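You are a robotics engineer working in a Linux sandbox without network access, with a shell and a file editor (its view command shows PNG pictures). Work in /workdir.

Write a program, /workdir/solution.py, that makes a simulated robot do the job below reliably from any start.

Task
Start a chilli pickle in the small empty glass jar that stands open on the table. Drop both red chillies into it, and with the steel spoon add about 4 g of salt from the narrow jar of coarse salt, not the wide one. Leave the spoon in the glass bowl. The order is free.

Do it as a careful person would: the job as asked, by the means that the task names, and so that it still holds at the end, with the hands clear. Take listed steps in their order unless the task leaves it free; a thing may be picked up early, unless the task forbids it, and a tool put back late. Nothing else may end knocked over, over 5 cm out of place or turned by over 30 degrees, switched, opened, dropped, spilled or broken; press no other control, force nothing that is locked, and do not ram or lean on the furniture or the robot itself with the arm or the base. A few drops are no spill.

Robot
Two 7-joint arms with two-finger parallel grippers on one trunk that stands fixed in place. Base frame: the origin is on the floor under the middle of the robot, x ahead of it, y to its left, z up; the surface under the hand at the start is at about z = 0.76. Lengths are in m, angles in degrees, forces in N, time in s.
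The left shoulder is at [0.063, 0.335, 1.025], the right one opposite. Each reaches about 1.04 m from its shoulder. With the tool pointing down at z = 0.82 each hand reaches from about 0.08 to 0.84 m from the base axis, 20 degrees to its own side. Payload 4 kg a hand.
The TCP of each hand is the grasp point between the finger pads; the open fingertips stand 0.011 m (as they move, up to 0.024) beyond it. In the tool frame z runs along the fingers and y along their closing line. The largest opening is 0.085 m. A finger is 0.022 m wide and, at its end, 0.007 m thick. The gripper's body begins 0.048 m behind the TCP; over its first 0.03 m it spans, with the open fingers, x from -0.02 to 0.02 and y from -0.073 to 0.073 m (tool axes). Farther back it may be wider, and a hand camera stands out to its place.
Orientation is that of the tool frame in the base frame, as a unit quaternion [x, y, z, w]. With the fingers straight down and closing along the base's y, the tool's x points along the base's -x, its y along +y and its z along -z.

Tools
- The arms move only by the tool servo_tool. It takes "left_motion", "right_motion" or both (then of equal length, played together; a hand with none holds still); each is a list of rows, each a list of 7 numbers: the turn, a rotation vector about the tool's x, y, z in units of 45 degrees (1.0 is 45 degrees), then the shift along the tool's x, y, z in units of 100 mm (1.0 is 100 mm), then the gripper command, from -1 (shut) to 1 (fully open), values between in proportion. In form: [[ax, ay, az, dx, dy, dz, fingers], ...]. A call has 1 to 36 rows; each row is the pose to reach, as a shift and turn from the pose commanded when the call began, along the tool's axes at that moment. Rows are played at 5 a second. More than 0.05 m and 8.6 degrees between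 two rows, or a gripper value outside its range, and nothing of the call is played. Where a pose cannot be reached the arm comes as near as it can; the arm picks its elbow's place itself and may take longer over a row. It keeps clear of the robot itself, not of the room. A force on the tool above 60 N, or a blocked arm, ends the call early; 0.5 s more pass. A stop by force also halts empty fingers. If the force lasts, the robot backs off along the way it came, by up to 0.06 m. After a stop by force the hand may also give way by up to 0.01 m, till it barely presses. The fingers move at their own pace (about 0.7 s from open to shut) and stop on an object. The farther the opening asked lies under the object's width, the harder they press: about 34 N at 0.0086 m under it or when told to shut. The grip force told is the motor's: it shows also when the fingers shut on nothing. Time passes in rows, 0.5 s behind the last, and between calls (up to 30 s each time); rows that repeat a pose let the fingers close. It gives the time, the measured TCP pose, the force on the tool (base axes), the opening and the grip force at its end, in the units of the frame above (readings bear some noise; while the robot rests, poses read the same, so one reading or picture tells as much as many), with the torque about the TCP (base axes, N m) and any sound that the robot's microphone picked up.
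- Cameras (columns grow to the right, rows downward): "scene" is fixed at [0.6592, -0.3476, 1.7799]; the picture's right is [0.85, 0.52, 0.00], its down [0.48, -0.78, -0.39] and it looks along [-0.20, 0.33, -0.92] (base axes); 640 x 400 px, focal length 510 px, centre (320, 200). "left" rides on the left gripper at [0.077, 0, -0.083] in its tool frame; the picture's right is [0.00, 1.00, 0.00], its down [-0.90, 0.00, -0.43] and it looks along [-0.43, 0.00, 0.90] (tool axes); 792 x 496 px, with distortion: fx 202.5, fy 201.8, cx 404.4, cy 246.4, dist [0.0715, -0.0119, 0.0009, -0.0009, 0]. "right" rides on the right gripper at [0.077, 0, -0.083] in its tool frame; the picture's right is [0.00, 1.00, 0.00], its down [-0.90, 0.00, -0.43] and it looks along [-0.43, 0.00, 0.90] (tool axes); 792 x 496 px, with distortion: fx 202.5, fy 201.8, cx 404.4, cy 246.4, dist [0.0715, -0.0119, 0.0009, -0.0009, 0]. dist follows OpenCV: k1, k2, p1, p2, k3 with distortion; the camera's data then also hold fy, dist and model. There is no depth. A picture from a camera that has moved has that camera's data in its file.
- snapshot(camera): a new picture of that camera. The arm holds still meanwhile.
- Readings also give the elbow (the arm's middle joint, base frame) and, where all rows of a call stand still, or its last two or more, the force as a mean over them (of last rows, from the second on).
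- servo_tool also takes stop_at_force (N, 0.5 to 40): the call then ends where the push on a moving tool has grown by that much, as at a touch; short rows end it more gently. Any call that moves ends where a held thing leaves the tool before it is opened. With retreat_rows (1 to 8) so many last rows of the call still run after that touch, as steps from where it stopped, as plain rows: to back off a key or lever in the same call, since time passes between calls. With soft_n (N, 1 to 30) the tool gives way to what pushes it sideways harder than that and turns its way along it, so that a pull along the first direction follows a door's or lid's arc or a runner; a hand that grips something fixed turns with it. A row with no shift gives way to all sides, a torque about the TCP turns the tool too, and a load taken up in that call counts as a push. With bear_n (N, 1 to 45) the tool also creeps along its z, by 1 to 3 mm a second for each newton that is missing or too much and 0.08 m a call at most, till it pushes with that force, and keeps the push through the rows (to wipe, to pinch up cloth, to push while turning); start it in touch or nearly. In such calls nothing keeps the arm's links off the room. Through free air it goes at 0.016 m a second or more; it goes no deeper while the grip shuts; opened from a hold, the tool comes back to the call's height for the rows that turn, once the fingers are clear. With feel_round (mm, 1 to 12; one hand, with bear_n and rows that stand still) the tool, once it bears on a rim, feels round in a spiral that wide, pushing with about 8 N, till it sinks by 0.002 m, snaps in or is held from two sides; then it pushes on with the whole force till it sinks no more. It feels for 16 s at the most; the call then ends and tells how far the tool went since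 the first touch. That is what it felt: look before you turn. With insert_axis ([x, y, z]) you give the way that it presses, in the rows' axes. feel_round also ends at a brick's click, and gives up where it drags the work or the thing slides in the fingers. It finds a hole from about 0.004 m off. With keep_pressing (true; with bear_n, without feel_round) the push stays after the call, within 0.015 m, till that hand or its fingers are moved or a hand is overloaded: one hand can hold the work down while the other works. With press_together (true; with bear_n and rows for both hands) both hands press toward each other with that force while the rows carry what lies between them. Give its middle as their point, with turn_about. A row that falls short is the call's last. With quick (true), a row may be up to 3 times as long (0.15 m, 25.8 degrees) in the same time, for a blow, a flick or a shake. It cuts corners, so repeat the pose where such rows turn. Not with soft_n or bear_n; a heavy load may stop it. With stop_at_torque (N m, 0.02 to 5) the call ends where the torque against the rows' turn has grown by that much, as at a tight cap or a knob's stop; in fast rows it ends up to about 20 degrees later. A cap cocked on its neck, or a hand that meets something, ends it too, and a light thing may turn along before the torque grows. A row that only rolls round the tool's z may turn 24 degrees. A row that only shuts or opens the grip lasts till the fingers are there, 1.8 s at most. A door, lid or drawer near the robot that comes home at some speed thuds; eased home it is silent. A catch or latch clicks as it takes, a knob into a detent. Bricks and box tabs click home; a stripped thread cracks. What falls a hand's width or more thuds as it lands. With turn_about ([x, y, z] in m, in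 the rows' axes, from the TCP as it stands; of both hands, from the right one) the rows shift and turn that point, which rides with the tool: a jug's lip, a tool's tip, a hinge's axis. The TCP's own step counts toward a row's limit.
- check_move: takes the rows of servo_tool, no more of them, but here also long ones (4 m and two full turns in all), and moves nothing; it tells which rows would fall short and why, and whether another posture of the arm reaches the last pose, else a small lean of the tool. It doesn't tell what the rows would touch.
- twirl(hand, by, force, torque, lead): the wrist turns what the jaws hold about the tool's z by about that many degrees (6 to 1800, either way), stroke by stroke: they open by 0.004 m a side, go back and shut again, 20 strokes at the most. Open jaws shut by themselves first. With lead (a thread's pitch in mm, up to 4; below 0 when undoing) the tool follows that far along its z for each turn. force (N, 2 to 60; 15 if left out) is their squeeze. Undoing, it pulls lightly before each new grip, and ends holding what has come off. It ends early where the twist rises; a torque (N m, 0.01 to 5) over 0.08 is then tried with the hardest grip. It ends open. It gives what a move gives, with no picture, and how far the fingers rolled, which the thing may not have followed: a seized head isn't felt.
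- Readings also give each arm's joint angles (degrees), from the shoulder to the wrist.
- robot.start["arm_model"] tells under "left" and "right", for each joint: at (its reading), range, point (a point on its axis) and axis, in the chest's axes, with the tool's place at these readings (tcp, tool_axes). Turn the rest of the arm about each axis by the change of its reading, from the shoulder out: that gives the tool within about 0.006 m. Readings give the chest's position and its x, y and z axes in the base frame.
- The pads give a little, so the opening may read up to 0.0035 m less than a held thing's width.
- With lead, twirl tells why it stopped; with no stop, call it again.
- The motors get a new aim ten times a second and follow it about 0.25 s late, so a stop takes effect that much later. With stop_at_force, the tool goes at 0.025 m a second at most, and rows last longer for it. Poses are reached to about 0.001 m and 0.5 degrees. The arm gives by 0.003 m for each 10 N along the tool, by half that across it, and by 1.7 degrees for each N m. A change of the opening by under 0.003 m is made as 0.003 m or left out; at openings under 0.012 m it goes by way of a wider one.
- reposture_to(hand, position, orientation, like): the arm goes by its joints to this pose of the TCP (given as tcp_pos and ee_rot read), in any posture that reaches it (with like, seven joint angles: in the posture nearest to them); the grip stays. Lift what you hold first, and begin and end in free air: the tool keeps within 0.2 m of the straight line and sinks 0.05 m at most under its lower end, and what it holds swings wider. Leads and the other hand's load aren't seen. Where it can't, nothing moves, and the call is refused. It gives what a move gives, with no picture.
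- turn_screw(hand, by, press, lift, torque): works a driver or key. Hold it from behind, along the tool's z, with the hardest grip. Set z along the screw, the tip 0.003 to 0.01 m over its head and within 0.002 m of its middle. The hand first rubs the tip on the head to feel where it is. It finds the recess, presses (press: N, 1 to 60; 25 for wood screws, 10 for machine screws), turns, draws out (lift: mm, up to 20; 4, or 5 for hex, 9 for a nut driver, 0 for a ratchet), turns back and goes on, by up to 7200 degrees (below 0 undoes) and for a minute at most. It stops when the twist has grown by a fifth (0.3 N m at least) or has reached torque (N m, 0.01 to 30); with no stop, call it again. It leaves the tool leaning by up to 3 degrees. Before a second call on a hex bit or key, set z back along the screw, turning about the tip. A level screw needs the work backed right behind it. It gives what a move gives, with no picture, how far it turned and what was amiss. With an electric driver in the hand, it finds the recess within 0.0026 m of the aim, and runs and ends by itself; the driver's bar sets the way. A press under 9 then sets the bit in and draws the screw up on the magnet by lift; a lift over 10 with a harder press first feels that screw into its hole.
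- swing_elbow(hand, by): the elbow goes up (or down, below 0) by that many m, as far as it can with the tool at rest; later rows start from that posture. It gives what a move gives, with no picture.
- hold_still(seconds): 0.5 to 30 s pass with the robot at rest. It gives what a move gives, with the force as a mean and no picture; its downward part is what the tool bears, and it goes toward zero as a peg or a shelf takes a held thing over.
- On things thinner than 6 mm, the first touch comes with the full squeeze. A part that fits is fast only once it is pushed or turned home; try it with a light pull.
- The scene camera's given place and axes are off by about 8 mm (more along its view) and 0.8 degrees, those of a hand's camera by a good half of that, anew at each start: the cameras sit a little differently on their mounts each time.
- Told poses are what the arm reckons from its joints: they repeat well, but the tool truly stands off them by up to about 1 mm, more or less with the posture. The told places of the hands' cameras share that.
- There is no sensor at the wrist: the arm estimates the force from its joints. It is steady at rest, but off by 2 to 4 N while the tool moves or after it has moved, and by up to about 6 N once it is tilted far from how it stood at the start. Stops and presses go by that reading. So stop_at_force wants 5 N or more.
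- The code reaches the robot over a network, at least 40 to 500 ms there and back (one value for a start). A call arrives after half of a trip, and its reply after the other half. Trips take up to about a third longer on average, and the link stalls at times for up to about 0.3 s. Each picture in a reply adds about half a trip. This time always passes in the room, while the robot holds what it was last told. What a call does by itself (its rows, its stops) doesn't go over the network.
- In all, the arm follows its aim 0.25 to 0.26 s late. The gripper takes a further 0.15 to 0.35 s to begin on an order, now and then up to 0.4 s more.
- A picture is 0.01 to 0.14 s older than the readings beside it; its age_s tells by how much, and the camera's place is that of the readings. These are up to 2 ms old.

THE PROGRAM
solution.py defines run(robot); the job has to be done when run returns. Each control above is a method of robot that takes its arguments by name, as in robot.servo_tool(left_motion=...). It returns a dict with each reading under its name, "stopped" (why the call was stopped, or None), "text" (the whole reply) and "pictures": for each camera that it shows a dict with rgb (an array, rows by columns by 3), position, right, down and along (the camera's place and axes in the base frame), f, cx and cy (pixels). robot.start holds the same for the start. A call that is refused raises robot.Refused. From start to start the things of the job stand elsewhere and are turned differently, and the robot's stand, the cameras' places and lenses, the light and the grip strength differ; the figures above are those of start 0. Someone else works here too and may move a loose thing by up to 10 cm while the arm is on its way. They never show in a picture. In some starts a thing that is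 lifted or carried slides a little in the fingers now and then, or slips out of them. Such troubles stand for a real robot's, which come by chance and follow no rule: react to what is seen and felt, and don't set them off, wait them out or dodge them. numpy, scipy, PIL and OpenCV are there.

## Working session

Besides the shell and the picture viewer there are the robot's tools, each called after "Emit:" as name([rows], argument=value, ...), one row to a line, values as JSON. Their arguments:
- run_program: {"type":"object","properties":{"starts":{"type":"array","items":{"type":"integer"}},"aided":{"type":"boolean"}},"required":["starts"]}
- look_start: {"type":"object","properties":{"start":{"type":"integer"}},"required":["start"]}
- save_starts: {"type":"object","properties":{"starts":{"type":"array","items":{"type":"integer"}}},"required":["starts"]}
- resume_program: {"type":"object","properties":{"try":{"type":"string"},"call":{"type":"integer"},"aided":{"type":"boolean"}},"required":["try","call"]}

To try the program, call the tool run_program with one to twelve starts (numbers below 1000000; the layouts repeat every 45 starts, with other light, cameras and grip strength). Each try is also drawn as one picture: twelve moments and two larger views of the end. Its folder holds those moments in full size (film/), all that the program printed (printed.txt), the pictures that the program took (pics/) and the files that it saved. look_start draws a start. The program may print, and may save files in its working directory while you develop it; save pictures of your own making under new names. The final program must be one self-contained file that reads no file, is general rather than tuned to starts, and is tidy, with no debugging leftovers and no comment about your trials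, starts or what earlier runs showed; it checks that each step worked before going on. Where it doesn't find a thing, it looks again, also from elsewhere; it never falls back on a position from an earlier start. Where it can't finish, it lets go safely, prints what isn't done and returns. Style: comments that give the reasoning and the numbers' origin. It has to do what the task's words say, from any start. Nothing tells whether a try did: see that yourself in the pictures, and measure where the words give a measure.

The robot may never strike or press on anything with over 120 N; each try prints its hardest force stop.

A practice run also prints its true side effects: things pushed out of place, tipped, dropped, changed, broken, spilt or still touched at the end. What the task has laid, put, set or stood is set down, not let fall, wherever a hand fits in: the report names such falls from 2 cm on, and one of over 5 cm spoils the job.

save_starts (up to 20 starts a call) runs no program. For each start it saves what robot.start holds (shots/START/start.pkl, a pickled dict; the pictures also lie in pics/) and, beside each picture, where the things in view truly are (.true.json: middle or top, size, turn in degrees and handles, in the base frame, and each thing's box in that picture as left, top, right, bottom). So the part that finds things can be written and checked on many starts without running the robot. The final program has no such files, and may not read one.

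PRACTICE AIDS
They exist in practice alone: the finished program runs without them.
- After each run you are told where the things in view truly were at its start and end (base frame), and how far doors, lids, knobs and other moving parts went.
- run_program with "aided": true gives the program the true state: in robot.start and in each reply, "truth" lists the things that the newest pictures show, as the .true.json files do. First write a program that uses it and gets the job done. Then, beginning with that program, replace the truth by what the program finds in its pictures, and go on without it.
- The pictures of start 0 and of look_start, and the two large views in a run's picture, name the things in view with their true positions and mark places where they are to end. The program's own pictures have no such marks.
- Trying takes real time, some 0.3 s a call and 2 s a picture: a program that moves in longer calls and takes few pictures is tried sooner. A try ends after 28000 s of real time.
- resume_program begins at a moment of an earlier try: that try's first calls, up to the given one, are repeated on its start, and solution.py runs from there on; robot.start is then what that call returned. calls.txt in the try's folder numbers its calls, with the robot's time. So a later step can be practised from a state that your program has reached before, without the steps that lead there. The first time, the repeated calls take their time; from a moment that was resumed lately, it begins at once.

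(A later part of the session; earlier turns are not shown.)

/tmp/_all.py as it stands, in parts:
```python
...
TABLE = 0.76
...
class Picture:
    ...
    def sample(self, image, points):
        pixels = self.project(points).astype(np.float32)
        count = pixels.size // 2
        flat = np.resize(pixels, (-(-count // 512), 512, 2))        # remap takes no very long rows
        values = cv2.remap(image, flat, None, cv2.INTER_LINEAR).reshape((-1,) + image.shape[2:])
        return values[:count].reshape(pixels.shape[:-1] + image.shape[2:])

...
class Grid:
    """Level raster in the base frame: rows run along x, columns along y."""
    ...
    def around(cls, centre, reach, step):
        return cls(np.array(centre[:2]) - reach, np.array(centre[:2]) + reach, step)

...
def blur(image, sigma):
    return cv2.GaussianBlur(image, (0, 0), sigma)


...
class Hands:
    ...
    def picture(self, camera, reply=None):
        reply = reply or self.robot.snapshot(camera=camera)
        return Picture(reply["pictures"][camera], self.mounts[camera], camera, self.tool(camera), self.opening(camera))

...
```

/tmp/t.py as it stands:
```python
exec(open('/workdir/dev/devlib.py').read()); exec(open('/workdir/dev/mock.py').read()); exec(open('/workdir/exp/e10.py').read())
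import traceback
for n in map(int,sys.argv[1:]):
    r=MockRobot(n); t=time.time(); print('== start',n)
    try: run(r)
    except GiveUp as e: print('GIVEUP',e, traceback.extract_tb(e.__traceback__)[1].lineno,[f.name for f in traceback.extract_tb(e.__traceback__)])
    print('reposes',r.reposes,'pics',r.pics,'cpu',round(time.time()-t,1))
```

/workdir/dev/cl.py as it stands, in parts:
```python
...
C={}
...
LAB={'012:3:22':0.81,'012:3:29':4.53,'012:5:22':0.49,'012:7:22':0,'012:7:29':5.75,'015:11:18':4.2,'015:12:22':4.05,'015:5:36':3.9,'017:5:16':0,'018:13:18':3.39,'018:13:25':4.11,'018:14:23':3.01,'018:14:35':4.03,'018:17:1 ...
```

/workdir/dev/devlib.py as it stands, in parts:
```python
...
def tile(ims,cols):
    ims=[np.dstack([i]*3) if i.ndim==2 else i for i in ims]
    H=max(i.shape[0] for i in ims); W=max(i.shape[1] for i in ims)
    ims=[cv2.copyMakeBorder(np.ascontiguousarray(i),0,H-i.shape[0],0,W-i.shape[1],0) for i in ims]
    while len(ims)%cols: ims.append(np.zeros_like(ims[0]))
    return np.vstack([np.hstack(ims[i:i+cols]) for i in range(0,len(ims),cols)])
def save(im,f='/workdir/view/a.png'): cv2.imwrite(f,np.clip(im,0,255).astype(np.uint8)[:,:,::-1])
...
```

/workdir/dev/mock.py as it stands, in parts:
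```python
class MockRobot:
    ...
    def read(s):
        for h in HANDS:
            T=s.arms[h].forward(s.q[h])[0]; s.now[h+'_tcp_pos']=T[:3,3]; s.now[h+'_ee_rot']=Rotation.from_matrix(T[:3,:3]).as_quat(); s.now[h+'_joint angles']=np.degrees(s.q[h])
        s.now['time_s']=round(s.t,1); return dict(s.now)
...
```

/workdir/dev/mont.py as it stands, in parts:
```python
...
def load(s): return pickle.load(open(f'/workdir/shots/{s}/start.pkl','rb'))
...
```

```bash
cd /workdir && cat src/40_seeing.py src/45_spoon.py
```

```text
# ---------------------------------------------------------------- finding the things

# Radius and height of the dark line that each vessel's rim draws, and the radius of its body.
RIMS = {"empty jar": (0.0344, 0.878, 0.040), "salt jar": (0.0305, 0.8835, 0.0375), "glass bowl": (0.0638, 0.8114, 0.065)}
BED = 0.797                 # height of the salt's surface in the standing jar
POD_RADIUS = 0.0045
WORKTOP = np.array([0.72, 0.0]), 0.6        # middle and half width of the part of the table that is in reach


def shade(picture):
    """Log brightness in the mix of colours in which the cloth's red and white nearly cancel,
    so that what darkens the cloth stands out."""
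    return np.log(picture.rgb.astype(np.float32) + 8) @ np.float32([3.0, -1.4, -0.6])


def slid(image, rows, columns):
    """Each cell gets the value that lies so many cells on."""
    return cv2.warpAffine(image, np.float32([[1, 0, columns], [0, 1, rows]]), image.shape[::-1],
                          flags=cv2.INTER_LINEAR | cv2.WARP_INVERSE_MAP)


def ring_votes(picture, grid, radius, z):
    """For a ring round each cell: the share of it that shows as a thin dark line (0 to 1), and
    the weight of that finding, which grows with sharpness and with how much of the ring is in view."""
    points = grid.points(z)
    pixel = picture.grain(points)
    weight = (picture.shows(points) * np.minimum(1, 0.0017 / pixel) ** 2).astype(np.float32)
    flat = blur(picture.sample(blur(shade(picture), 0.5), points), 0.0011 / grid.step)
    scale = (0.002 / grid.step) ** 2
    xx, yy, xy = (cv2.Sobel(flat, cv2.CV_32F, a, b, scale=scale / 4) for a, b in ((0, 2), (2, 0), (1, 1)))
    votes, total = np.zeros((2,) + grid.shape, np.float32)
    for c, s, _ in circle((0, 0, 0), 1, n=48).astype(np.float32):
        across = c * c * xx + 2 * c * s * xy + s * s * yy
        along = xx + yy - across
        dark = np.clip((across - np.abs(along)) / 0.08, -0.5, 1)       # clipped, so a strong edge counts no more
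        votes += slid(dark * weight, c * radius / grid.step, s * radius / grid.step)
        total += slid(weight, c * radius / grid.step, s * radius / grid.step)
    return votes / 48, total / 48


def vessel_scores(pictures, name, grid, apart=()):
    """How well that vessel's rim fits round each cell: about 0.5 for the real one, under 0.25 for chance.
    It is a mean over the pictures, and a ring at another height shows in one of them at the most.
    The salt jar must also show its white salt."""
    votes, total = np.sum([ring_votes(p, grid, *RIMS[name][:2]) for p in pictures], 0)
    score, points = votes / (total + 0.25), grid.points(BED)
    if name == "salt jar":
        white = np.clip((0.5 - fused(pictures, [redness(p) for p in pictures], points)) / 0.3, 0, 1)
        score *= 0.4 + 0.6 * blur(white, 0.01 / grid.step)
    for other in apart:
        score[np.linalg.norm(points[..., :2] - other[:2], axis=-1) < 0.06] = 0
    return score


def find_vessel(pictures, name, near, reach, apart=()):
    """The best place for that vessel's rim within reach of near, and its score."""
    grid = Grid.around(near, reach + RIMS[name][0] + 0.006, 0.001 if reach < 0.05 else 0.002)
    within = np.abs(grid.points(0)[..., :2] - near[:2]).max(-1) <= reach
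    cell, best = peak(vessel_scores(pictures, name, grid, apart) * within)
    return grid.at(cell, RIMS[name][1]), best


def redness(picture):
    """How much redder than grey each pixel is, in units of the cloth's range in this picture:
    0 for its palest threads, 1 for its reddest. That takes out the camera's colour cast."""
    red = np.log(picture.rgb.astype(np.float32) + 8) @ np.float32([1, -1, 0])
    points = Grid((0.25, -0.45), (1.1, 0.4), 0.005).points(TABLE)
    cloth = picture.sample(red, points)[picture.shows(points)]
    cloth = cloth[cloth > 0.02] if np.sum(cloth > 0.02) > 500 else np.array([0.1, 0.75])
    pale, deep = np.percentile(cloth, [8, 88])
    return (red - pale) / (deep - pale)


def fused(pictures, images, points):
    """Mean of the pictures' values at these points, with the sharper ones counting more."""
    weights = [p.shows(points) * (0.002 / p.grain(points)) ** 3 for p in pictures]
    values = [p.sample(image, points) for p, image in zip(pictures, images)]
    return np.float32(np.sum(np.multiply(weights, values), 0) / (sum(weights) + 1e-6))


def find_chillies(pictures, grid):
    """Red pods, reddest first: about 70 by 9 mm and twice as red as the cloth, which the dark spikes
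    of pepper are not. Each comes as a pose on its middle, x along it; from afar they blur to 17 mm."""
    points = grid.points(TABLE + POD_RADIUS + 0.0015)
    red = blur(fused(pictures, [redness(p) for p in pictures], points), 0.001 / grid.step)
    parts = ndimage.label(cv2.morphologyEx(np.uint8(red > 1.55), cv2.MORPH_CLOSE, np.ones((3, 3))))[0]
    pods = []
    for k in 1 + np.flatnonzero(np.bincount(parts.ravel())[1:] * grid.step ** 2 > 0.00015):
        body, strength = points[parts == k], np.percentile(red[parts == k], 80)
        centre = body.mean(0)
        axis = np.linalg.svd(body - centre, full_matrices=False)[2][0]
        side = np.cross(UP, axis)
        s, t = (body - centre) @ axis, (body - centre) @ side
        bend = np.polyfit(s, t, 2)
        length, width = np.ptp(s), 3.5 * np.std(t - np.polyval(bend, s))
        if 0.035 < length < 0.1 and width < 0.025: DEBUG('   cand', centre.round(3), 'len %.3f w %.4f str %.2f' % (length, width, strength))
        if 0.048 < length < 0.09 and width < 0.02 and strength > 1.95:
            middle = centre + bend[2] * side - 0.0015 * UP
            pods.append((strength, pose(middle, axes(UP, axis + bend[1] * side))))
    return [pod for _, pod in sorted(pods, key=lambda found: -found[0])]


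def red_in_jar(picture, rim):
    """Area (square m) of chilli red within the jar's outline."""
    outline = np.vstack([circle([*rim[:2], z], 0.036, n=24) for z in (TABLE, rim[2])])
    within = cv2.fillConvexPoly(np.zeros(picture.rgb.shape[:2], np.uint8), cv2.convexHull(np.int32(picture.project(outline))), 1)
    pixel = np.linalg.norm(outline.mean(0) - picture.eye) / picture.focal[0]
    return float(np.sum(within * picture.free() * (blur(redness(picture), 0.6) > 1.55)) * pixel ** 2)


# The spoon's frame: origin at the handle's end, z along the handle, x toward the hollow side.
# Rows: distance from the end, half width, height over the handle's plane.
# The bowl is an ellipse of 56 by 37 mm, a little narrower toward the tip.
SPOON = np.array([[0, 0, 0], [2, 3, 0], [5, 4.5, 0], [10, 5.7, 0], [18, 6.5, 0], [35, 6.5, 0], [70, 5.8, 0], [85, 4.2, 0],
                  [98, 3, -1.5], [108, 4, -4]] + [[140 + 28 * np.cos(t), 18.5 * np.sin(t) * (1 - 0.065 * np.cos(t)), -4]
                                                  for t in np.linspace(2.8, 0, 18)]) / 1000
SPOON_TIP = np.array([-0.004, 0, 0.168])
SPOON_OVERHANG = 0.0585     # of the handle beyond the glass bowl's rim, when the tip has slid to the far wall
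BY_THE_FACES = pose(rotation=turn([0, 0, 1], 90))       # the right tool in the spoon's frame, its camera to the right


def spoon_outline(first, last, step=0.0035):
    """Points on the edge of that stretch of the spoon, and the directions out of it."""
    ring = np.vstack([SPOON[:, ::-1], (SPOON[:, ::-1] * [1, -1, 1])[::-1]])
    run = np.concatenate([[0], np.cumsum(np.linalg.norm(np.diff(ring, axis=0), axis=1))])
    at = np.arange(0.001, run[-1], step)
    edge, ahead = (np.column_stack([np.interp(at + d, run, c) for c in ring.T]) for d in (0, 0.001))
    out = np.cross(ahead - edge, [1, 0, 0])
    keep = (first <= edge[:, 2]) & (edge[:, 2] <= last)
    return edge[keep], (out / np.linalg.norm(out, axis=1, keepdims=True))[keep]


def steel_features(picture):
    """Redness, log brightness, and whether the gripper is in the way."""
    return np.dstack([blur(redness(picture), 0.6), blur(np.log(picture.rgb[..., 0].astype(np.float32) + 8), 0.6),
                      picture.free().astype(np.float32)])


def outline_score(pictures, features, poses, outline, spread=0.0):
    """How well a steel shape fits at each pose, up to 1: grey inside, and either redder outside or
    a step in brightness. Steel mirrors the room, so it may be the darker or the lighter side."""
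    edge, out = outline
    score, count = np.zeros((2, len(poses)))
    for p, feature in zip(pictures, features):
        reach = max(spread, 0.0005, 1.1 * np.linalg.norm(carry(poses[0], edge.mean(0)) - p.eye) / p.focal[0])
        inner, outer = (p.sample(feature, (edge + d * out) @ poses[:, :3, :3].transpose(0, 2, 1) + poses[:, None, :3, 3])
                        for d in (-min(reach, 0.003), reach))
        seen = (inner[..., 2] * outer[..., 2] > 0.99) * min(1, 0.002 / reach + spread / 0.004)
        grey = np.clip((0.55 - inner[..., 0]) / 0.4, 0, 1)
        step = np.tanh((outer[..., 0] - inner[..., 0]) / 0.4) + np.tanh(np.abs(outer[..., 1] - inner[..., 1]) / 0.5)
        score += np.mean(seen * grey * step / 2, 1)
        count += np.mean(seen, 1)
    return score / (count + 0.15)


def climb(score, start, spread, rounds=6, tries=160):
    """Best parameters near start, by sampling ever closer round the best ones so far."""
    random = np.random.default_rng(0)
    best, spread = np.array(start, float), np.array(spread, float)
    for _ in range(rounds):
        trials = np.vstack([best, best + spread * random.standard_normal((tries, len(best)))])
        top = trials[np.argsort(-score(trials))[:tries // 12]]
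        best, spread = top[:4].mean(0), 0.3 * spread + 0.8 * top.std(0)
    return best, float(score(best[None])[0])


def leaning(bowl, x):
    """Poses of a spoon that leans in the bowl, from rows of: the azimuth where it lies on the rim,
    its skew from that radius, how far it sticks out, its lift. Its tip lies 45 mm under the rim."""
    slope = np.degrees(np.arcsin(0.0452 / (SPOON_TIP[2] - np.clip(x[:, 2], 0.03, 0.1))))
    rim = np.array([bowl[0], bowl[1], 0.8157]) + RIMS["glass bowl"][0] * heading(x[:, 0], 0 * slope).T + np.outer(x[:, 3], UP)
    turns = Rotation.from_euler("ZY", np.column_stack([x[:, 0] + x[:, 1] + 180, slope]), degrees=True).as_matrix()
    poses = np.tile(np.eye(4), (len(x), 1, 1))
    poses[:, :3, :3] = turns @ axes([1, 0, 0], UP)
    poses[:, :3, 3] = rim - x[:, 2:3] * poses[:, :3, 2]
    return poses


def find_leaning_spoon(pictures, bowl):
    features = [steel_features(p) for p in pictures]
    handle, whole = spoon_outline(0, 0.075), spoon_outline(0, 0.125)
    guesses = np.array(list(itertools.product(range(0, 360, 3), range(-30, 31, 5), (0.055, 0.065), [0])))
    guess = guesses[np.argmax(outline_score(pictures, features, leaning(bowl, guesses), handle, 0.003))]

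    def score(x):
        return (outline_score(pictures, features, leaning(bowl, x), whole)
                - 0.01 * np.sum(((x[:, 2:] - [SPOON_OVERHANG, 0]) / [0.007, 0.002]) ** 2, 1))

    best, fit = climb(score, guess, [1.5, 3, 0.004, 0.0007])
    DEBUG('   spoon', best.round(4), round(fit, 2))
    return leaning(bowl, best[None])[0], fit


def held_spoon_poses(x):
    """Poses in the tool frame from rows of: the handle's end (3), its turn in the pads' plane and out of it."""
    poses = np.tile(np.eye(4), (len(x), 1, 1))
    poses[:, :3, :3], poses[:, :3, 3] = Rotation.from_euler("YX", x[:, 3:], degrees=True).as_matrix(), x[:, :3]
    return poses @ inverse(BY_THE_FACES)


def fit_held_spoon(picture, tool, guess):
    """The spoon's pose in the hand whose tool is at that pose, from the other hand's picture, and how
    well it fits. The flat pads leave it free to slide and turn in their plane, and little else."""
    features = [steel_features(picture)]
    distance = np.linalg.norm(carry(tool @ guess, SPOON_TIP) - picture.eye)
    outline = spoon_outline(0.115, 1, 0.0015) if distance < 0.1 else spoon_outline(0.05, 1, 0.0025)
    usual = np.array([guess[0, 3], 0, guess[2, 3], np.degrees(np.arctan2(guess[0, 2], guess[2, 2])), 0])
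    loose = np.array([0.002, 0.0004, 0.007, 3.5, 0.6])

    def score(x, spread=0.0):
        return (outline_score([picture], features, tool @ held_spoon_poses(x), outline, spread)
                - 0.004 * np.sum(((x - usual) / loose) ** 2, 1))

    rough, _ = climb(lambda x: score(x, 0.003), usual, loose, rounds=3, tries=500)
    rough, _ = climb(lambda x: score(x, 0.0015), rough, loose / 3, rounds=2)
    best, fit = max((climb(score, start, [0.001, 0.0003, 0.0015, 0.7, 0.4]) for start in (rough, usual)), key=lambda found: found[1])
    DEBUG('   held spoon', round(distance, 3), best.round(4), round(fit, 2), carry(held_spoon_poses(best[None])[0], SPOON_TIP).round(4))
    return held_spoon_poses(best[None])[0], fit
```

```bash
cd /workdir && cat dev/cl.py dev/sl.py dev/cache_counts.py dev/devlib.py; cat dev/t.py; ls dev exp runs
```

```text
exec(open('/workdir/dev/devlib.py').read())
DEBUG=None
C={}
for d in pickle.load(open('/workdir/dev/counts.pkl','rb')):
    p=Picture.__new__(Picture); p.__dict__.update(d); C[p.id]=p
def floorpic(p,cell=0.00015,r=0.041):
    g=Grid.around(p.place_,r,cell); px=p.project(g.points(0.768)).astype(np.float32)
    im=cv2.remap(p.rgb,px,None,cv2.INTER_LANCZOS4).astype(np.float32)[::-1,::-1]
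    im=np.ascontiguousarray(np.clip(im/np.percentile(im[...,0],99.7)*245,0,255).astype(np.uint8)); cv2.putText(im,p.id,(5,20),0,0.6,(255,255,0),2); return im
LAB={'012:3:22':0.81,'012:3:29':4.53,'012:5:22':0.49,'012:7:22':0,'012:7:29':5.75,'015:11:18':4.2,'015:12:22':4.05,'015:5:36':3.9,'017:5:16':0,'018:13:18':3.39,'018:13:25':4.11,'018:14:23':3.01,'018:14:35':4.03,'018:17:18':2.77,'018:17:26':4.6,'018:19:20':3.3,'018:19:31':4.56,'019:12:22':3.42,'019:20:18':3.67,'019:21:18':2.98,'019:21:28':5.5,'019:21:35':6.5,'019:22:18':3.24,'019:22:25':5.03}
exec(open('/workdir/dev/loads.py').read().split("if __name__")[0])
S={}
for d in pickle.load(open('/workdir/dev/spoons.pkl','rb')):
    p=Picture.__new__(Picture); p.__dict__.update(d); S[p.id]=p
SLAB={'018:13:15':3.39,'018:13:22':0.72,'018:14:18':3.01,'018:14:28':1.02,'018:17:15':2.77,'018:17:22':1.8,'018:19:17':3.3,'018:19:24':1.26,'019:12:19':3.42,'019:20:15':3.67,'019:21:15':2.98,'019:21:25':2.5,'019:21:32':0.97,'019:21:40':1.04,'019:21:51':1.14,'019:21:58':0.57,'019:22:15':3.24,'019:22:22':1.79}
exec(open('/workdir/dev/devlib.py').read())
DEBUG=None
out=[]
for d in sorted(glob.glob('/workdir/runs/0*_start*')):
    if not os.path.exists(d+'/metas.pkl'): continue
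    run,s=os.path.basename(d).split('_start')
    M=pickle.load(open(d+'/metas.pkl','rb'))
    if not any(m['tag']=='count' for m in M): continue
    for p in metapics(int(s),run):
        if p.tag=='count':
            t=[t for t in p.m['truth'] or [] if t['name']=='empty jar']
            c=np.array(t[0]['centre']) if t else p.m['places']['empty jar']
            place,score=find_vessel([p],'empty jar',np.array([*c[:2],0.878]),0.03)
            p.place_=place; p.id='%s:%s:%d'%(run,s,p.k)
            print(p.id,(p.eye-place).round(3),round(score,2),round(salt_in_jar(p,place),2))
            out.append(p.__dict__)
pickle.dump(out,open('/workdir/dev/counts.pkl','wb'))
import glob,json,os,sys,time,pickle
def loadsrc(upto='99'):
    src=''.join(open(f).read() for f in sorted(glob.glob('/workdir/src/*.py')) if os.path.basename(f)[:2]<=upto)
    open('/tmp/_all.py','w').write(src)
    return compile(src,'/tmp/_all.py','exec')
exec(loadsrc()); np.set_printoptions(suppress=True,linewidth=200); DEBUG=print
def new_mounts(): return {n:np.zeros(6) for n in('left','right','scene')}
def loadpic(f,mounts,opening=0.085):
    d=json.load(open(f[:-4]+'.json')); d['rgb']=cv2.imread(f)[:,:,::-1].copy(); n=f[:-4].split('_')[-1]
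    p=Picture(d,mounts[n],n,None,opening); p.tool=p.told@inverse(CAM); p.file=f; return p
def draw(im,p,pts,col=(0,255,0),sc=1,off=(0,0)):
    for u,v in (p.project(pts)-off+0.5)*sc-0.5:
        if abs(u)<1e4 and abs(v)<1e4: cv2.circle(im,(int(round(u)),int(round(v))),1,col,-1)
def zoom(p,box,sc): 
    x0,y0,x1,y1=box; return cv2.resize(p.rgb[y0:y1,x0:x1],None,fx=sc,fy=sc,interpolation=cv2.INTER_CUBIC)
def tile(ims,cols):
    ims=[np.dstack([i]*3) if i.ndim==2 else i for i in ims]
    H=max(i.shape[0] for i in ims); W=max(i.shape[1] for i in ims)
    ims=[cv2.copyMakeBorder(np.ascontiguousarray(i),0,H-i.shape[0],0,W-i.shape[1],0) for i in ims]
    while len(ims)%cols: ims.append(np.zeros_like(ims[0]))
    return np.vstack([np.hstack(ims[i:i+cols]) for i in range(0,len(ims),cols)])
def save(im,f='/workdir/view/a.png'): cv2.imwrite(f,np.clip(im,0,255).astype(np.uint8)[:,:,::-1])
def truth(s):
    th={}
    for c in ['scene','left','right']:
        for t in json.load(open(f'/workdir/shots/{s}/pics/000_{c}.true.json'))['things']:
            th.setdefault((t['name'],tuple(t['centre'])),t)
    return list(th.values())
def tfind(s,name): return [t for t in truth(s) if t['name']==name]
def survey(s,run='009'):
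    f=f'/workdir/dev/cache_{run}_{s}.pkl'; m=new_mounts()
    pics=[loadpic(x,m) for x in sorted(glob.glob(f'/workdir/runs/{run}_start{s}/pics/*.png')) if 'scene' not in x][:6]
    if os.path.exists(f):
        for k,v in pickle.load(open(f,'rb')).items(): m[k][:]=v
    else:
        t=time.time(); n=calibrate(pics,m); print('cal',s,n,round(time.time()-t,1)); pickle.dump(m,open(f,'wb'))
    return pics
CAM=pose((0.077,0,-0.083),Rotation.from_matrix(np.column_stack([[0,1,0],[-.9026,0,-.4305],[-.4305,0,.9026]])).as_matrix())
def runpics(s,run):
    P=survey(s,run); m={p.name:p.mount for p in P}; out={}
    for f in sorted(glob.glob(f'/workdir/runs/{run}_start{s}/pics/*.png')):
        if 'scene' in f: continue
        p=loadpic(f,m); p.tool=p.told@inverse(CAM); out[os.path.basename(f)[:3] if '000' not in os.path.basename(f) else p.name]=p
    return out
def metapics(s,run):
    """pictures of a run that saved metas.pkl, in the order taken"""
    d=f'/workdir/runs/{run}_start{s}'; M=pickle.load(open(d+'/metas.pkl','rb'))
    files=[f for f in sorted(glob.glob(d+'/pics/*.png')) if 'scene' not in f]; out=[]
    for k,m in enumerate(M):
        cand=[f for f in files if f.endswith(m['name']+'.png')]
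        f=min(cand,key=lambda f:np.linalg.norm(np.array(json.load(open(f[:-4]+'.json'))['position'])-m['told'][:3,3])>1e-6); files.remove(f)
        p=loadpic(f,{m['name']:(m['mount'] if k>5 else [x for x in M if x['name']==m['name']][-1]['mount']).copy()},m['opening']); p.tool=m['tools'][m['name']]; p.m=m; p.tag=m['tag']; p.k=k; p.s=s; out.append(p)
    return out
import sys
exec(open('/workdir/dev/devlib.py').read()); exec(open('/workdir/dev/mock.py').read()); exec(open(sys.argv[1]).read())
import traceback
if os.environ.get('Q'): DEBUG=lambda *a:print(*a) if a[0]=='STEP' and os.environ['Q']=='2' else None
if os.environ.get('V'):
    _p=Hands.play
    def _play(self,hand,path,*a,**k):
        r=_p(self,hand,path,*a,**k); T=self.tool(hand)
        print('     play',hand,len(path),T[:3,3].round(2),round(azimuth_of(T[:3,2])),round(dip_of(T[:3,2])),np.degrees(self.joints(hand)).round().astype(int).tolist(),[f.name for f in traceback.extract_stack()][2:5]); return r
    Hands.play=_play
for n in map(int,sys.argv[2:]):
    r=ROBOT=MockRobot(n); t=time.time(); print('== start',n)
    try: run(r)
    except GiveUp as e: print('GIVEUP',e, traceback.extract_tb(e.__traceback__)[1].lineno,[f.name for f in traceback.extract_tb(e.__traceback__)])
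    print('t',r.t.__round__(),'reposes',r.reposes,'pics',r.pics,'cpu',round(time.time()-t,1))
dev:
base.py
build.sh
cache_009_1.pkl
cache_009_18.pkl
cache_009_3.pkl
cache_009_4.pkl
cache_009_5.pkl
cache_009_6.pkl
cache_010_1.pkl
cache_010_4.pkl
cache_010_6.pkl
cache_010_9.pkl
cache_011_1.pkl
cache_011_4.pkl
cache_011_6.pkl
cache_011_9.pkl
cache_012_3.pkl
cache_012_5.pkl
cache_012_7.pkl
cache_012_8.pkl
cache_counts.py
cache_loads.py
cam.py
cl.py
counts.pkl
counts.py
crop.py
debug.py
devlib.py
ed.py
exp1.py
kin.py
lib0.py
loads.pkl
loads.py
mock.py
mont.py
mount2.pkl
mt.sh
sl.py
spoons.pkl
t.py
truth.py

exp:
chilli.py
e10.py
e12.py
grip.py
none.py
survey.py

runs:
003_start0
004_start0
005_start2
006_start2
007_start2
008_start2
009_start1
009_start18
009_start3
009_start4
009_start5
009_start6
010_start1
010_start4
010_start6
010_start9
011_start1
011_start4
011_start6
011_start9
012_start3
012_start5
012_start7
012_start8
013_start0
013_start10
013_start18
013_start2
014_start0
014_start10
014_start18
014_start2
015_start11
015_start12
015_start5
015_start8
016_start11
016_start12
016_start5
016_start8
017_start11
017_start12
017_start5
017_start8
018_start13
018_start14
018_start17
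018_start19
019_start12
019_start20
019_start21
019_start22
```

```bash
cd /workdir && cat > /tmp/p.py <<'EOF'
exec(open('/workdir/dev/cl.py').read())
print(sorted(C))
for k,p in sorted(C.items()): print(k,p.place_[:2].round(4),(p.eye-p.place_).round(3),LAB.get(k))
EOF
python3 /tmp/p.py
```

```text
['012:3:22', '012:3:29', '012:5:22', '012:5:29', '012:7:22', '012:7:29', '015:11:18', '015:12:21', '015:12:22', '015:5:36', '017:5:16', '017:5:30', '018:13:18', '018:13:25', '018:14:22', '018:14:23', '018:14:35', '018:17:18', '018:17:25', '018:17:26', '018:19:20', '018:19:31', '019:12:22', '019:20:18', '019:21:106', '019:21:113', '019:21:120', '019:21:127', '019:21:18', '019:21:28', '019:21:35', '019:21:43', '019:21:54', '019:21:61', '019:21:68', '019:21:75', '019:21:83', '019:21:91', '019:21:98', '019:22:18', '019:22:25']
012:3:22 [ 0.6311 -0.1629] [-0.011 -0.007  0.121] 0.81
012:3:29 [ 0.6312 -0.1628] [-0.01  -0.007  0.122] 4.53
012:5:22 [ 0.8697 -0.0728] [-0.009 -0.006  0.122] 0.49
012:5:29 [ 0.8908 -0.0699] [-0.031 -0.011  0.122] None
012:7:22 [ 0.8491 -0.0743] [-0.011 -0.007  0.122] 0
012:7:29 [ 0.8515 -0.0708] [-0.013 -0.01   0.122] 5.75
015:11:18 [ 0.6875 -0.0598] [-0.008 -0.006  0.121] 4.2
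015:12:21 [0.6606 0.0056] [-0.009 -0.022  0.122] None
015:12:22 [0.6609 0.0098] [-0.009 -0.012  0.121] 4.05
015:5:36 [ 0.8519 -0.1005] [0.006 0.018 0.122] 3.9
017:5:16 [ 0.87   -0.0743] [-0.011 -0.008  0.122] 0
017:5:30 [ 0.87   -0.0742] [-0.012 -0.008  0.121] None
018:13:18 [0.8768 0.0163] [-0.009 -0.011  0.12 ] 3.39
018:13:25 [0.8765 0.0166] [-0.01  -0.009  0.121] 4.11
018:14:22 [ 0.6518 -0.0038] [ 0.002 -0.045  0.123] None
018:14:23 [0.65   0.0047] [-0.006 -0.018  0.123] 3.01
018:14:35 [0.626  0.0386] [ 0.002 -0.007  0.122] 4.03
018:17:18 [0.8097 0.071 ] [-0.008 -0.01   0.123] 2.77
018:17:25 [0.8335 0.0839] [-0.032 -0.02   0.123] None
018:17:26 [0.8384 0.0867] [-0.014 -0.01   0.122] 4.6
018:19:20 [0.7872 0.0291] [-0.006 -0.002  0.122] 3.3
018:19:31 [0.8551 0.0727] [-0.009 -0.012  0.121] 4.56
019:12:22 [0.6547 0.0022] [-0.004 -0.018  0.123] 3.42
019:20:18 [0.8315 0.0183] [-0.011 -0.009  0.121] 3.67
019:21:106 [ 0.6849 -0.1842] [-0.007 -0.006  0.122] None
019:21:113 [ 0.6847 -0.184 ] [-0.007 -0.007  0.122] None
019:21:120 [ 0.6848 -0.1841] [-0.007 -0.006  0.122] None
019:21:127 [ 0.6849 -0.184 ] [-0.007 -0.008  0.121] None
019:21:18 [ 0.6849 -0.1838] [-0.009 -0.007  0.122] 2.98
019:21:28 [ 0.6848 -0.184 ] [-0.008 -0.008  0.122] 5.5
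019:21:35 [ 0.685  -0.1836] [-0.008 -0.008  0.122] 6.5
019:21:43 [ 0.6851 -0.1835] [-0.008 -0.007  0.123] None
019:21:54 [ 0.6848 -0.1839] [-0.008 -0.007  0.123] None
019:21:61 [ 0.6847 -0.1838] [-0.009 -0.007  0.123] None
019:21:68 [ 0.6849 -0.1841] [-0.007 -0.007  0.123] None
019:21:75 [ 0.6848 -0.1841] [-0.008 -0.007  0.122] None
019:21:83 [ 0.6849 -0.1841] [-0.007 -0.007  0.122] None
019:21:91 [ 0.6848 -0.1842] [-0.007 -0.006  0.122] None
019:21:98 [ 0.6848 -0.1841] [-0.007 -0.007  0.122] None
019:22:18 [ 0.6755 -0.0713] [-0.009 -0.007  0.122] 3.24
019:22:25 [ 0.6754 -0.071 ] [-0.008 -0.007  0.121] 5.03
```

```bash
cd /workdir && cat > dev/sub.py <<'EOF'
exec(open('/workdir/dev/cl.py').read())
def salt_sub(picture, bare, rim, bare_rim, show=None, T=0.12):
    cell=0.25
    grid = Grid.around(rim, 0.045, cell/1000)
    points = grid.points(TABLE)
    eye=picture.eye
    lift=(eye[2]-0.768)/(eye[2]-TABLE)
    at=eye+(points-eye)*lift
    floor = np.linalg.norm(at[..., :2] - rim[:2], axis=-1) < 0.0368
    now, then = (blur(np.log(p.sample(p.rgb.astype(np.float32), points) + 8),0.8) for p in (picture,bare))
    # align
    d=now-then
    d-=np.median(d[floor],0)
    mag=np.abs(d).max(2)
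    return now,then,d,floor,lift
if __name__=='__main__':
    ims=[]
    for a,b in (('012:7:29','012:7:22'),('012:5:22','017:5:16'),('017:5:30','017:5:16'),('012:3:29','012:3:22'),('019:21:28','019:21:18'),('019:22:25','019:22:18')):
        now,then,d,floor,lift=salt_sub(C[a],C[b],C[a].place_,C[b].place_)
        im=np.exp(now); im=im/np.percentile(im[...,0],99.7)*245
        ims.append(np.vstack([im,128+d*150]))
    save(tile([np.clip(i,0,255).astype(np.uint8) for i in ims],6)[:, :])
EOF
python3 dev/sub.py
```

```text
(no output)
```

View /workdir/view/a.png

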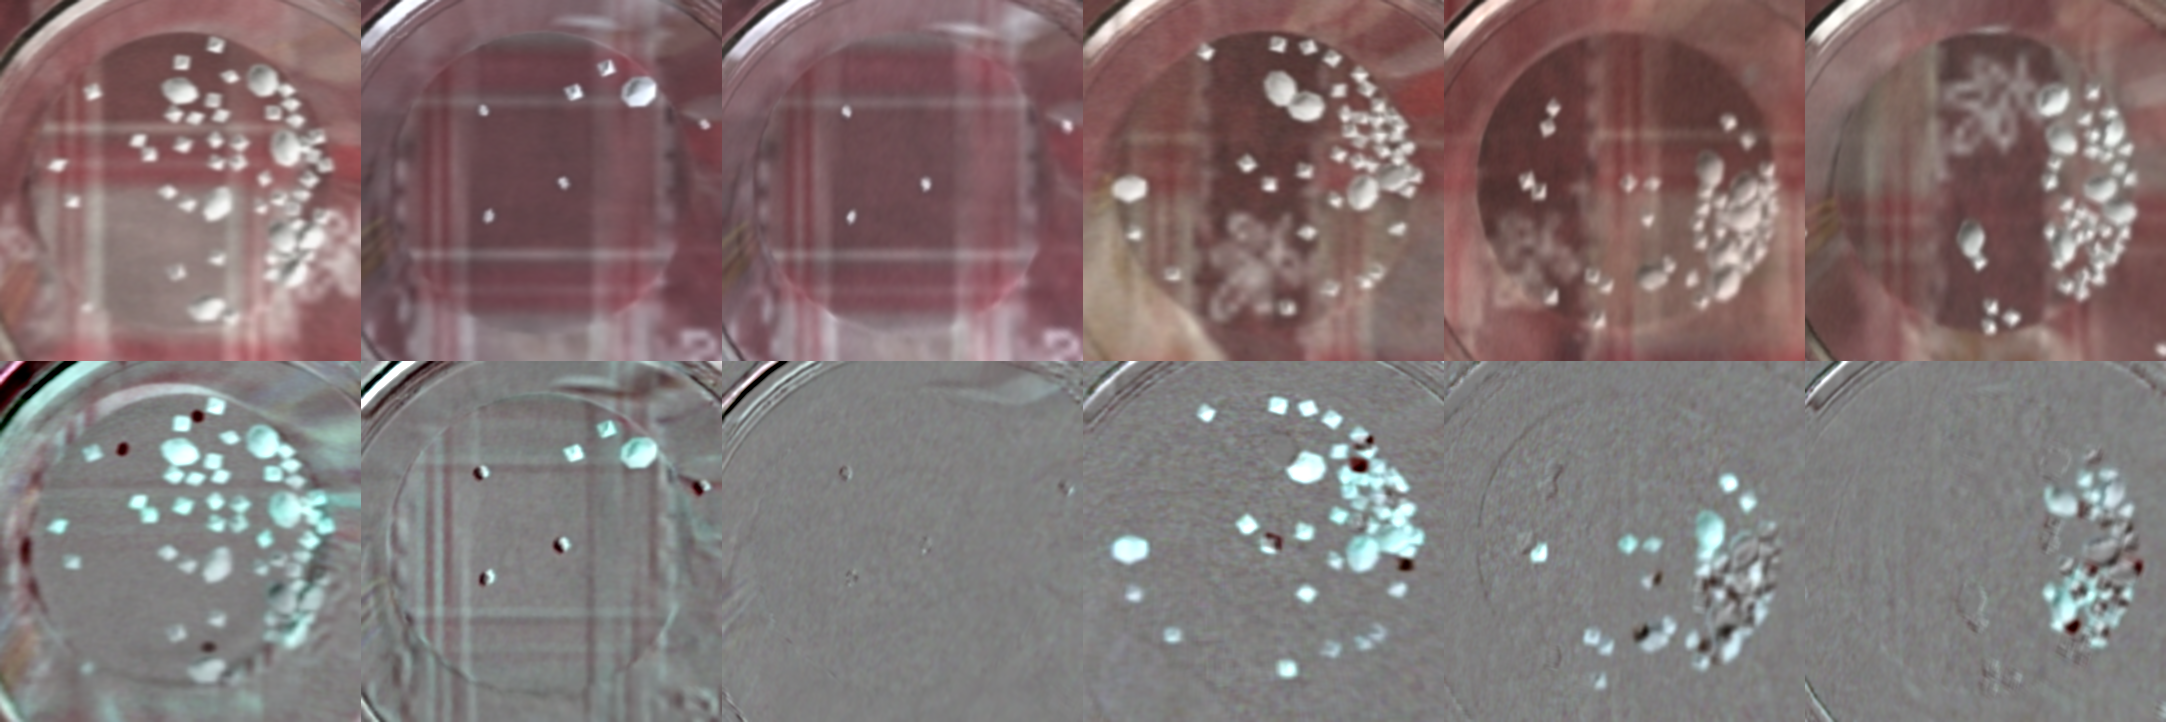

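```bash
cd /workdir && cat > /tmp/tr.py <<'EOF'
import pickle,glob,numpy as np,os
np.set_printoptions(suppress=True,linewidth=220)
for d in sorted(glob.glob('/workdir/runs/01[25789]_start*')):
    if not os.path.exists(d+'/metas.pkl'): continue
    M=pickle.load(open(d+'/metas.pkl','rb'))
    tr=[];last=None
    for m in M:
        p=m['places'].get('empty jar')
        if p is not None and (last is None or np.any(p!=last)):
            tr.append((m['time'],p[:2].copy())); last=p
    if len(tr)<2: continue
    st=[np.linalg.norm(b[1]-a[1])*1000 for a,b in zip(tr,tr[1:])]
    print(os.path.basename(d),'total %.0f'%(np.linalg.norm(tr[-1][1]-tr[0][1])*1000),' '.join('%d:%.0f'%(t[0],s) for t,s in zip(tr[1:],st)))
EOF
python3 /tmp/tr.py; cat dev/mock.py
```

```text
012_start3 total 1 122:1 130:0 133:0 148:1 156:1 159:0
012_start5 total 1 133:0 142:1 145:1 162:1 171:1
012_start7 total 4 128:1 136:0 139:1 154:1 164:1 164:5 169:0
015_start11 total 4 94:1 102:4 115:3
015_start12 total 54 120:1 128:2 129:14 144:4 189:30 192:1 198:4 198:4 203:1 218:2 223:1
015_start5 total 68 219:1 227:0 240:32 296:32 296:8 300:3 300:9 300:8 307:1 313:1 326:6
015_start8 total 234 144:189 203:209 214:268
017_start11 total 226 87:3 101:223
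017_start12 total 250 105:1 118:250
017_start5 total 1 85:1 91:1 93:1 169:0 176:1 178:1
017_start8 total 1 85:1
018_start13 total 2 115:1 123:2 123:3 149:0 158:1 169:2 235:2 242:1 249:0 265:2 271:0
018_start14 total 71 120:2 120:11 128:0 130:38 130:9 161:39 163:2 171:2 184:10 253:47 253:5 255:1 255:6 262:1 262:8 272:0 291:38 294:1 300:0 300:4
018_start17 total 47 119:1 127:1 127:3 149:2 157:3 158:27 169:6 227:13 231:1 237:1 242:1 255:0 261:0
018_start19 total 76 115:1 123:2 123:6 148:79 150:2 158:3 167:3 227:2 233:1 238:1 252:1 257:1
019_start12 total 39 146:0 155:1 170:12 229:12 232:0 232:4 239:0 239:6 243:1 254:8 257:1 257:7 263:0
019_start20 total 58 109:2 119:1 129:1 187:1 192:0 197:3 215:30 217:3 223:1 223:13 225:2 225:5 227:2 227:12 227:14
019_start21 total 1 123:0 132:1 132:0 170:1 181:1 181:1 204:1 213:1 213:0 241:1 252:0 252:0 297:1 308:0 308:1 330:1 341:1 341:0 363:1 373:1 373:1 395:1 405:1 405:1 433:1 444:1 444:1 473:1 483:1 483:0 503:1 513:1 513:0 542:1 551:1 551:0 573:1 583:1 583:0 604:1 614:1 614:0 635:1 645:1 658:0 724:1 731:1 735:0 750:1 757:1
019_start22 total 0 114:0 124:0 124:0 143:1 153:1 164:1 222:0 228:0 235:1 249:1 255:1
class MockRobot:
    """kinematics only; pictures come from a survey run, perception is patched by mockjob()"""
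    class Refused(Exception): pass
    def __init__(s,n):
        s.start=pickle.load(open(f'/workdir/shots/{n}/start.pkl','rb')); s.now=dict(s.start); s.t=0; s.n=n
        s.arms={h:Arm(s.start,h) for h in HANDS}; s.q={h:np.radians(s.start[h+'_joint angles']) for h in HANDS}
        s.cmd={h:s.arms[h].forward(s.q[h])[0] for h in HANDS}; s.log=[]; s.block={h:0 for h in HANDS}; s.reposes=0; s.pics=0; s.now['stopped']=None
    def read(s):
        for h in HANDS:
            T=s.arms[h].forward(s.q[h])[0]; s.now[h+'_tcp_pos']=T[:3,3]; s.now[h+'_ee_rot']=Rotation.from_matrix(T[:3,:3]).as_quat(); s.now[h+'_joint angles']=np.degrees(s.q[h])
        s.now['time_s']=round(s.t,1); return dict(s.now)
    def snapshot(s,camera):
        s.t+=.4; s.pics+=1; d=dict(s.start['pictures'][camera]); C=s.arms[camera].forward(s.q[camera])[0]@CAM
        d.update(position=C[:3,3],right=C[:3,0],down=C[:3,1],along=C[:3,2]); return dict(pictures={camera:d},text='')
    def hold_still(s,seconds): s.t+=seconds; return s.read()
    def servo_tool(s,**k):
        for h in HANDS:
            if h+'_motion' in k:
                rows=k[h+'_motion']; assert 1<=len(rows)<=36
                P=[s.cmd[h]@pose(np.array(r[3:6])*.1,Rotation.from_rotvec(np.array(r[:3])*np.pi/4).as_matrix()) for r in rows]
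                for A,B in zip([s.cmd[h]]+P,P):
                    d,a=gap(A,B); assert d<=0.05 and a<=8.6,(d,a)
                qs,e=s.arms[h].follow(s.q[h][None],[route([s.cmd[h]]+P,0.02,4)]); s.q[h]=qs[0,-1]; s.cmd[h]=P[-1]
                if e.max()>0.003: print('   MOCK short',h,e.max(),np.degrees(s.q[h]).round()); s.cmd[h]=s.arms[h].forward(s.q[h])[0]
                s.now[h+'_gripper_width']=max(s.block[h],(rows[-1][6]+1)*0.0425); s.t+=len(rows)*.2+.9
        return s.read()
    def reposture_to(s,hand,position,orientation,like):
        T=pose(position,Rotation.from_quat(orientation).as_matrix()); q=s.arms[hand].approach(np.radians(like)[None],T[None],10)[0][0]
        s.t+=1+np.degrees(abs(q-s.q[hand]).max())/20; s.q[hand]=q; s.cmd[hand]=T; s.reposes+=1; return s.read()
def _swing(s,hand,by):
    u=s.arms[hand].upright([s.cmd[hand]]); s.q[hand]=u[0 if s.q[hand][5]>0 else 1]; s.t+=3; return s.read()
MockRobot.swing_elbow=_swing
def _survey(self):
    n=self.robot.n
    self.look_from(VIEWS)
    real=glob.glob(f'/workdir/dev/cache_*_{n}.pkl')
    self.room.heights[:]=TABLE; P=self.room.grid.points(0)[...,:2]; T=truth(n)
    for t in T:
        if t['name'] not in RIMS and t['name'] not in('spoon','chilli') and t['foot_top_z'][1]>0.775 and max(t['size'][:2])<0.3:
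            m=np.linalg.norm(P-t['centre'][:2],axis=-1)<min(t['size'][:2])/2+0.01; self.room.heights[m]=np.maximum(self.room.heights[m],min(0.885,t['foot_top_z'][1]+0.015))
    b=tfind(n,'glass bowl')[0]; R=turn(UP,b['yaw']+90); bc=np.array(b['centre'])
    for off,r,top in(((.192,.287),.068,.885),((-.148,.007),.045,.82),((-.098,.247),.08,.80),((.07,.27),.04,.83)):
        self.room.heights[np.linalg.norm(P-(bc+R@[*off,0])[:2],axis=-1)<r]=top
    if real: self.room.survey(survey(n,sorted(real)[-1].split('_')[-2]))
    for name in RIMS: self.note(name,np.array([*tfind(n,name)[0]['centre'][:2],RIMS[name][1]]))
    self.robot.spoon=leaning(self.places['glass bowl'],np.array([[b['yaw']+90+6.7,6.5,.0585,0]]))[0]
    self.room.cloth=self.room.heights==TABLE
    self.robot.pods=[pose([*t['centre'][:2],TABLE+POD_RADIUS],axes(UP,heading(t['yaw']+90))) for t in tfind(n,'chilli')[:2]]
    self.robot.salt=0
def _grasp(self,hand,name,widths,in_hand,balls):
    self.robot.block[hand]=sum(widths)/2; _g(self,hand,name,widths,in_hand,balls)
    if name=='chilli':
        P=self.robot.pods; P.pop(int(np.argmin([gap(p,self.tool(hand))[0] for p in P])))
def _release(self,hand,opening):
    T=self.tool(hand)@self.in_hand[hand]
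    if self.held[hand]=='spoon': self.robot.spoon=T
    if self.held[hand]=='chilli' and T[2,3]<0.8: self.robot.pods.append(T)
    self.robot.block[hand]=0; _r(self,hand,opening)
_g,_r=Job.grasp,Job.release
Job.survey=_survey; Job.grasp=_grasp; Job.release=_release
Job.still_there=lambda s,n,h:s.view(h)
TAG=lambda t:None; TRUTH=lambda n:[]
fit_held_spoon=lambda *a,**k:(None,0)
find_leaning_spoon=lambda p,b:(ROBOT.spoon,1)
find_chillies=lambda p,g:[x.copy() for x in ROBOT.pods if np.all((g.cell(x[:3,3])>0)&(g.cell(x[:3,3])<g.shape))]
find_vessel=lambda p,n,near,*a:(np.array([*near[:2],RIMS[n][1]]),1)
fit_held_jar=lambda p,g:(g,1)
def salt_on_spoon(p,s,heaped): return (3.3 if ROBOT.salt==0 else 0.7) if heaped else 0
def salt_in_jar(p,r): ROBOT.salt+=3.3 if ROBOT.salt==0 else 0.7; return ROBOT.salt
def red_in_jar(p,r): ROBOT.red=getattr(ROBOT,'red',0)+0.0003; return ROBOT.red
if os.environ.get('T'):
    RNG=np.random.default_rng(int(os.environ['T']))
    def _there(s,name,hand):
        R=s.robot; R.true=getattr(R,'true',None) or dict(s.places); p=s.view(hand)
        if name in s.room.glass and RNG.random()<0.08:
            for _ in range(30):
                new=R.true[name]+RNG.uniform(0.03,0.1)*heading(RNG.uniform(0,360)); r=RIMS[name][2]+0.012
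                if s.room.height(circle(new,r,n=16)).max()<=TABLE and all(np.linalg.norm((new-o)[:2])>r+RIMS[k][2] for k,o in R.true.items() if k!=name and k in s.room.glass):
                    print('  MOVED',name,(new-R.true[name]).round(3),[f.name for f in traceback.extract_stack()][-5:-1])
                    if name=='glass bowl' and s.held['right']!='spoon': R.spoon=shifted(R.spoon,new-R.true[name])
                    R.true[name]=new; return None
        return p if np.linalg.norm((s.places[name]-R.true[name])[:2])<0.012 else None
    Job.still_there=_there
    vessel_scores=lambda p,n,g,*a:np.exp(-np.sum((g.points(0)-ROBOT.true[n])[...,:2]**2,-1)/0.003**2)
    _servo=MockRobot.servo_tool
    def _slip(s,**k):
        r=_servo(s,**k)
        for h in HANDS:
            if h+'_motion' in k and s.block[h] and len(k[h+'_motion'])>2 and s.cmd[h][2,3]<0.96 and getattr(s,'fresh',0)>0:
                s.fresh-=1
                if RNG.random()<0.25:
                    print('  SLIPS',h,JOB.held[h]); s.block[h]=0; r[h+'_gripper_width']=s.now[h+'_gripper_width']=0.0
                    if JOB.held[h]=='chilli': s.pods.append(s.lastpod)
        return r
    MockRobot.servo_tool=_slip
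    def _grasp2(self,hand,name,widths,in_hand,balls):
        global JOB; JOB=self; _grasp(self,hand,name,widths,in_hand,balls); self.robot.fresh=1; self.robot.lastpod=self.tool(hand)@in_hand
    Job.grasp=_grasp2
    def _release2(self,hand,opening):
        if self.robot.block[hand]==0: _r(self,hand,opening)
        else:
            if self.held[hand]=='salt jar' and hasattr(self.robot,'true'): self.robot.true['salt jar']=(self.tool(hand)@self.in_hand[hand])[:3,3]
            _release(self,hand,opening)
    Job.release=_release2
    def fit_held_spoon(p,t,g):
        if RNG.random()<0.2: g=swung(shifted(g,[0,0,0.006]),np.array([0,0,.01]),[0,1,0],RNG.normal()*5)
        return g,1
    fit_held_jar=lambda p,g:(g,1 if RNG.random()>0.1 else 0.1)
```

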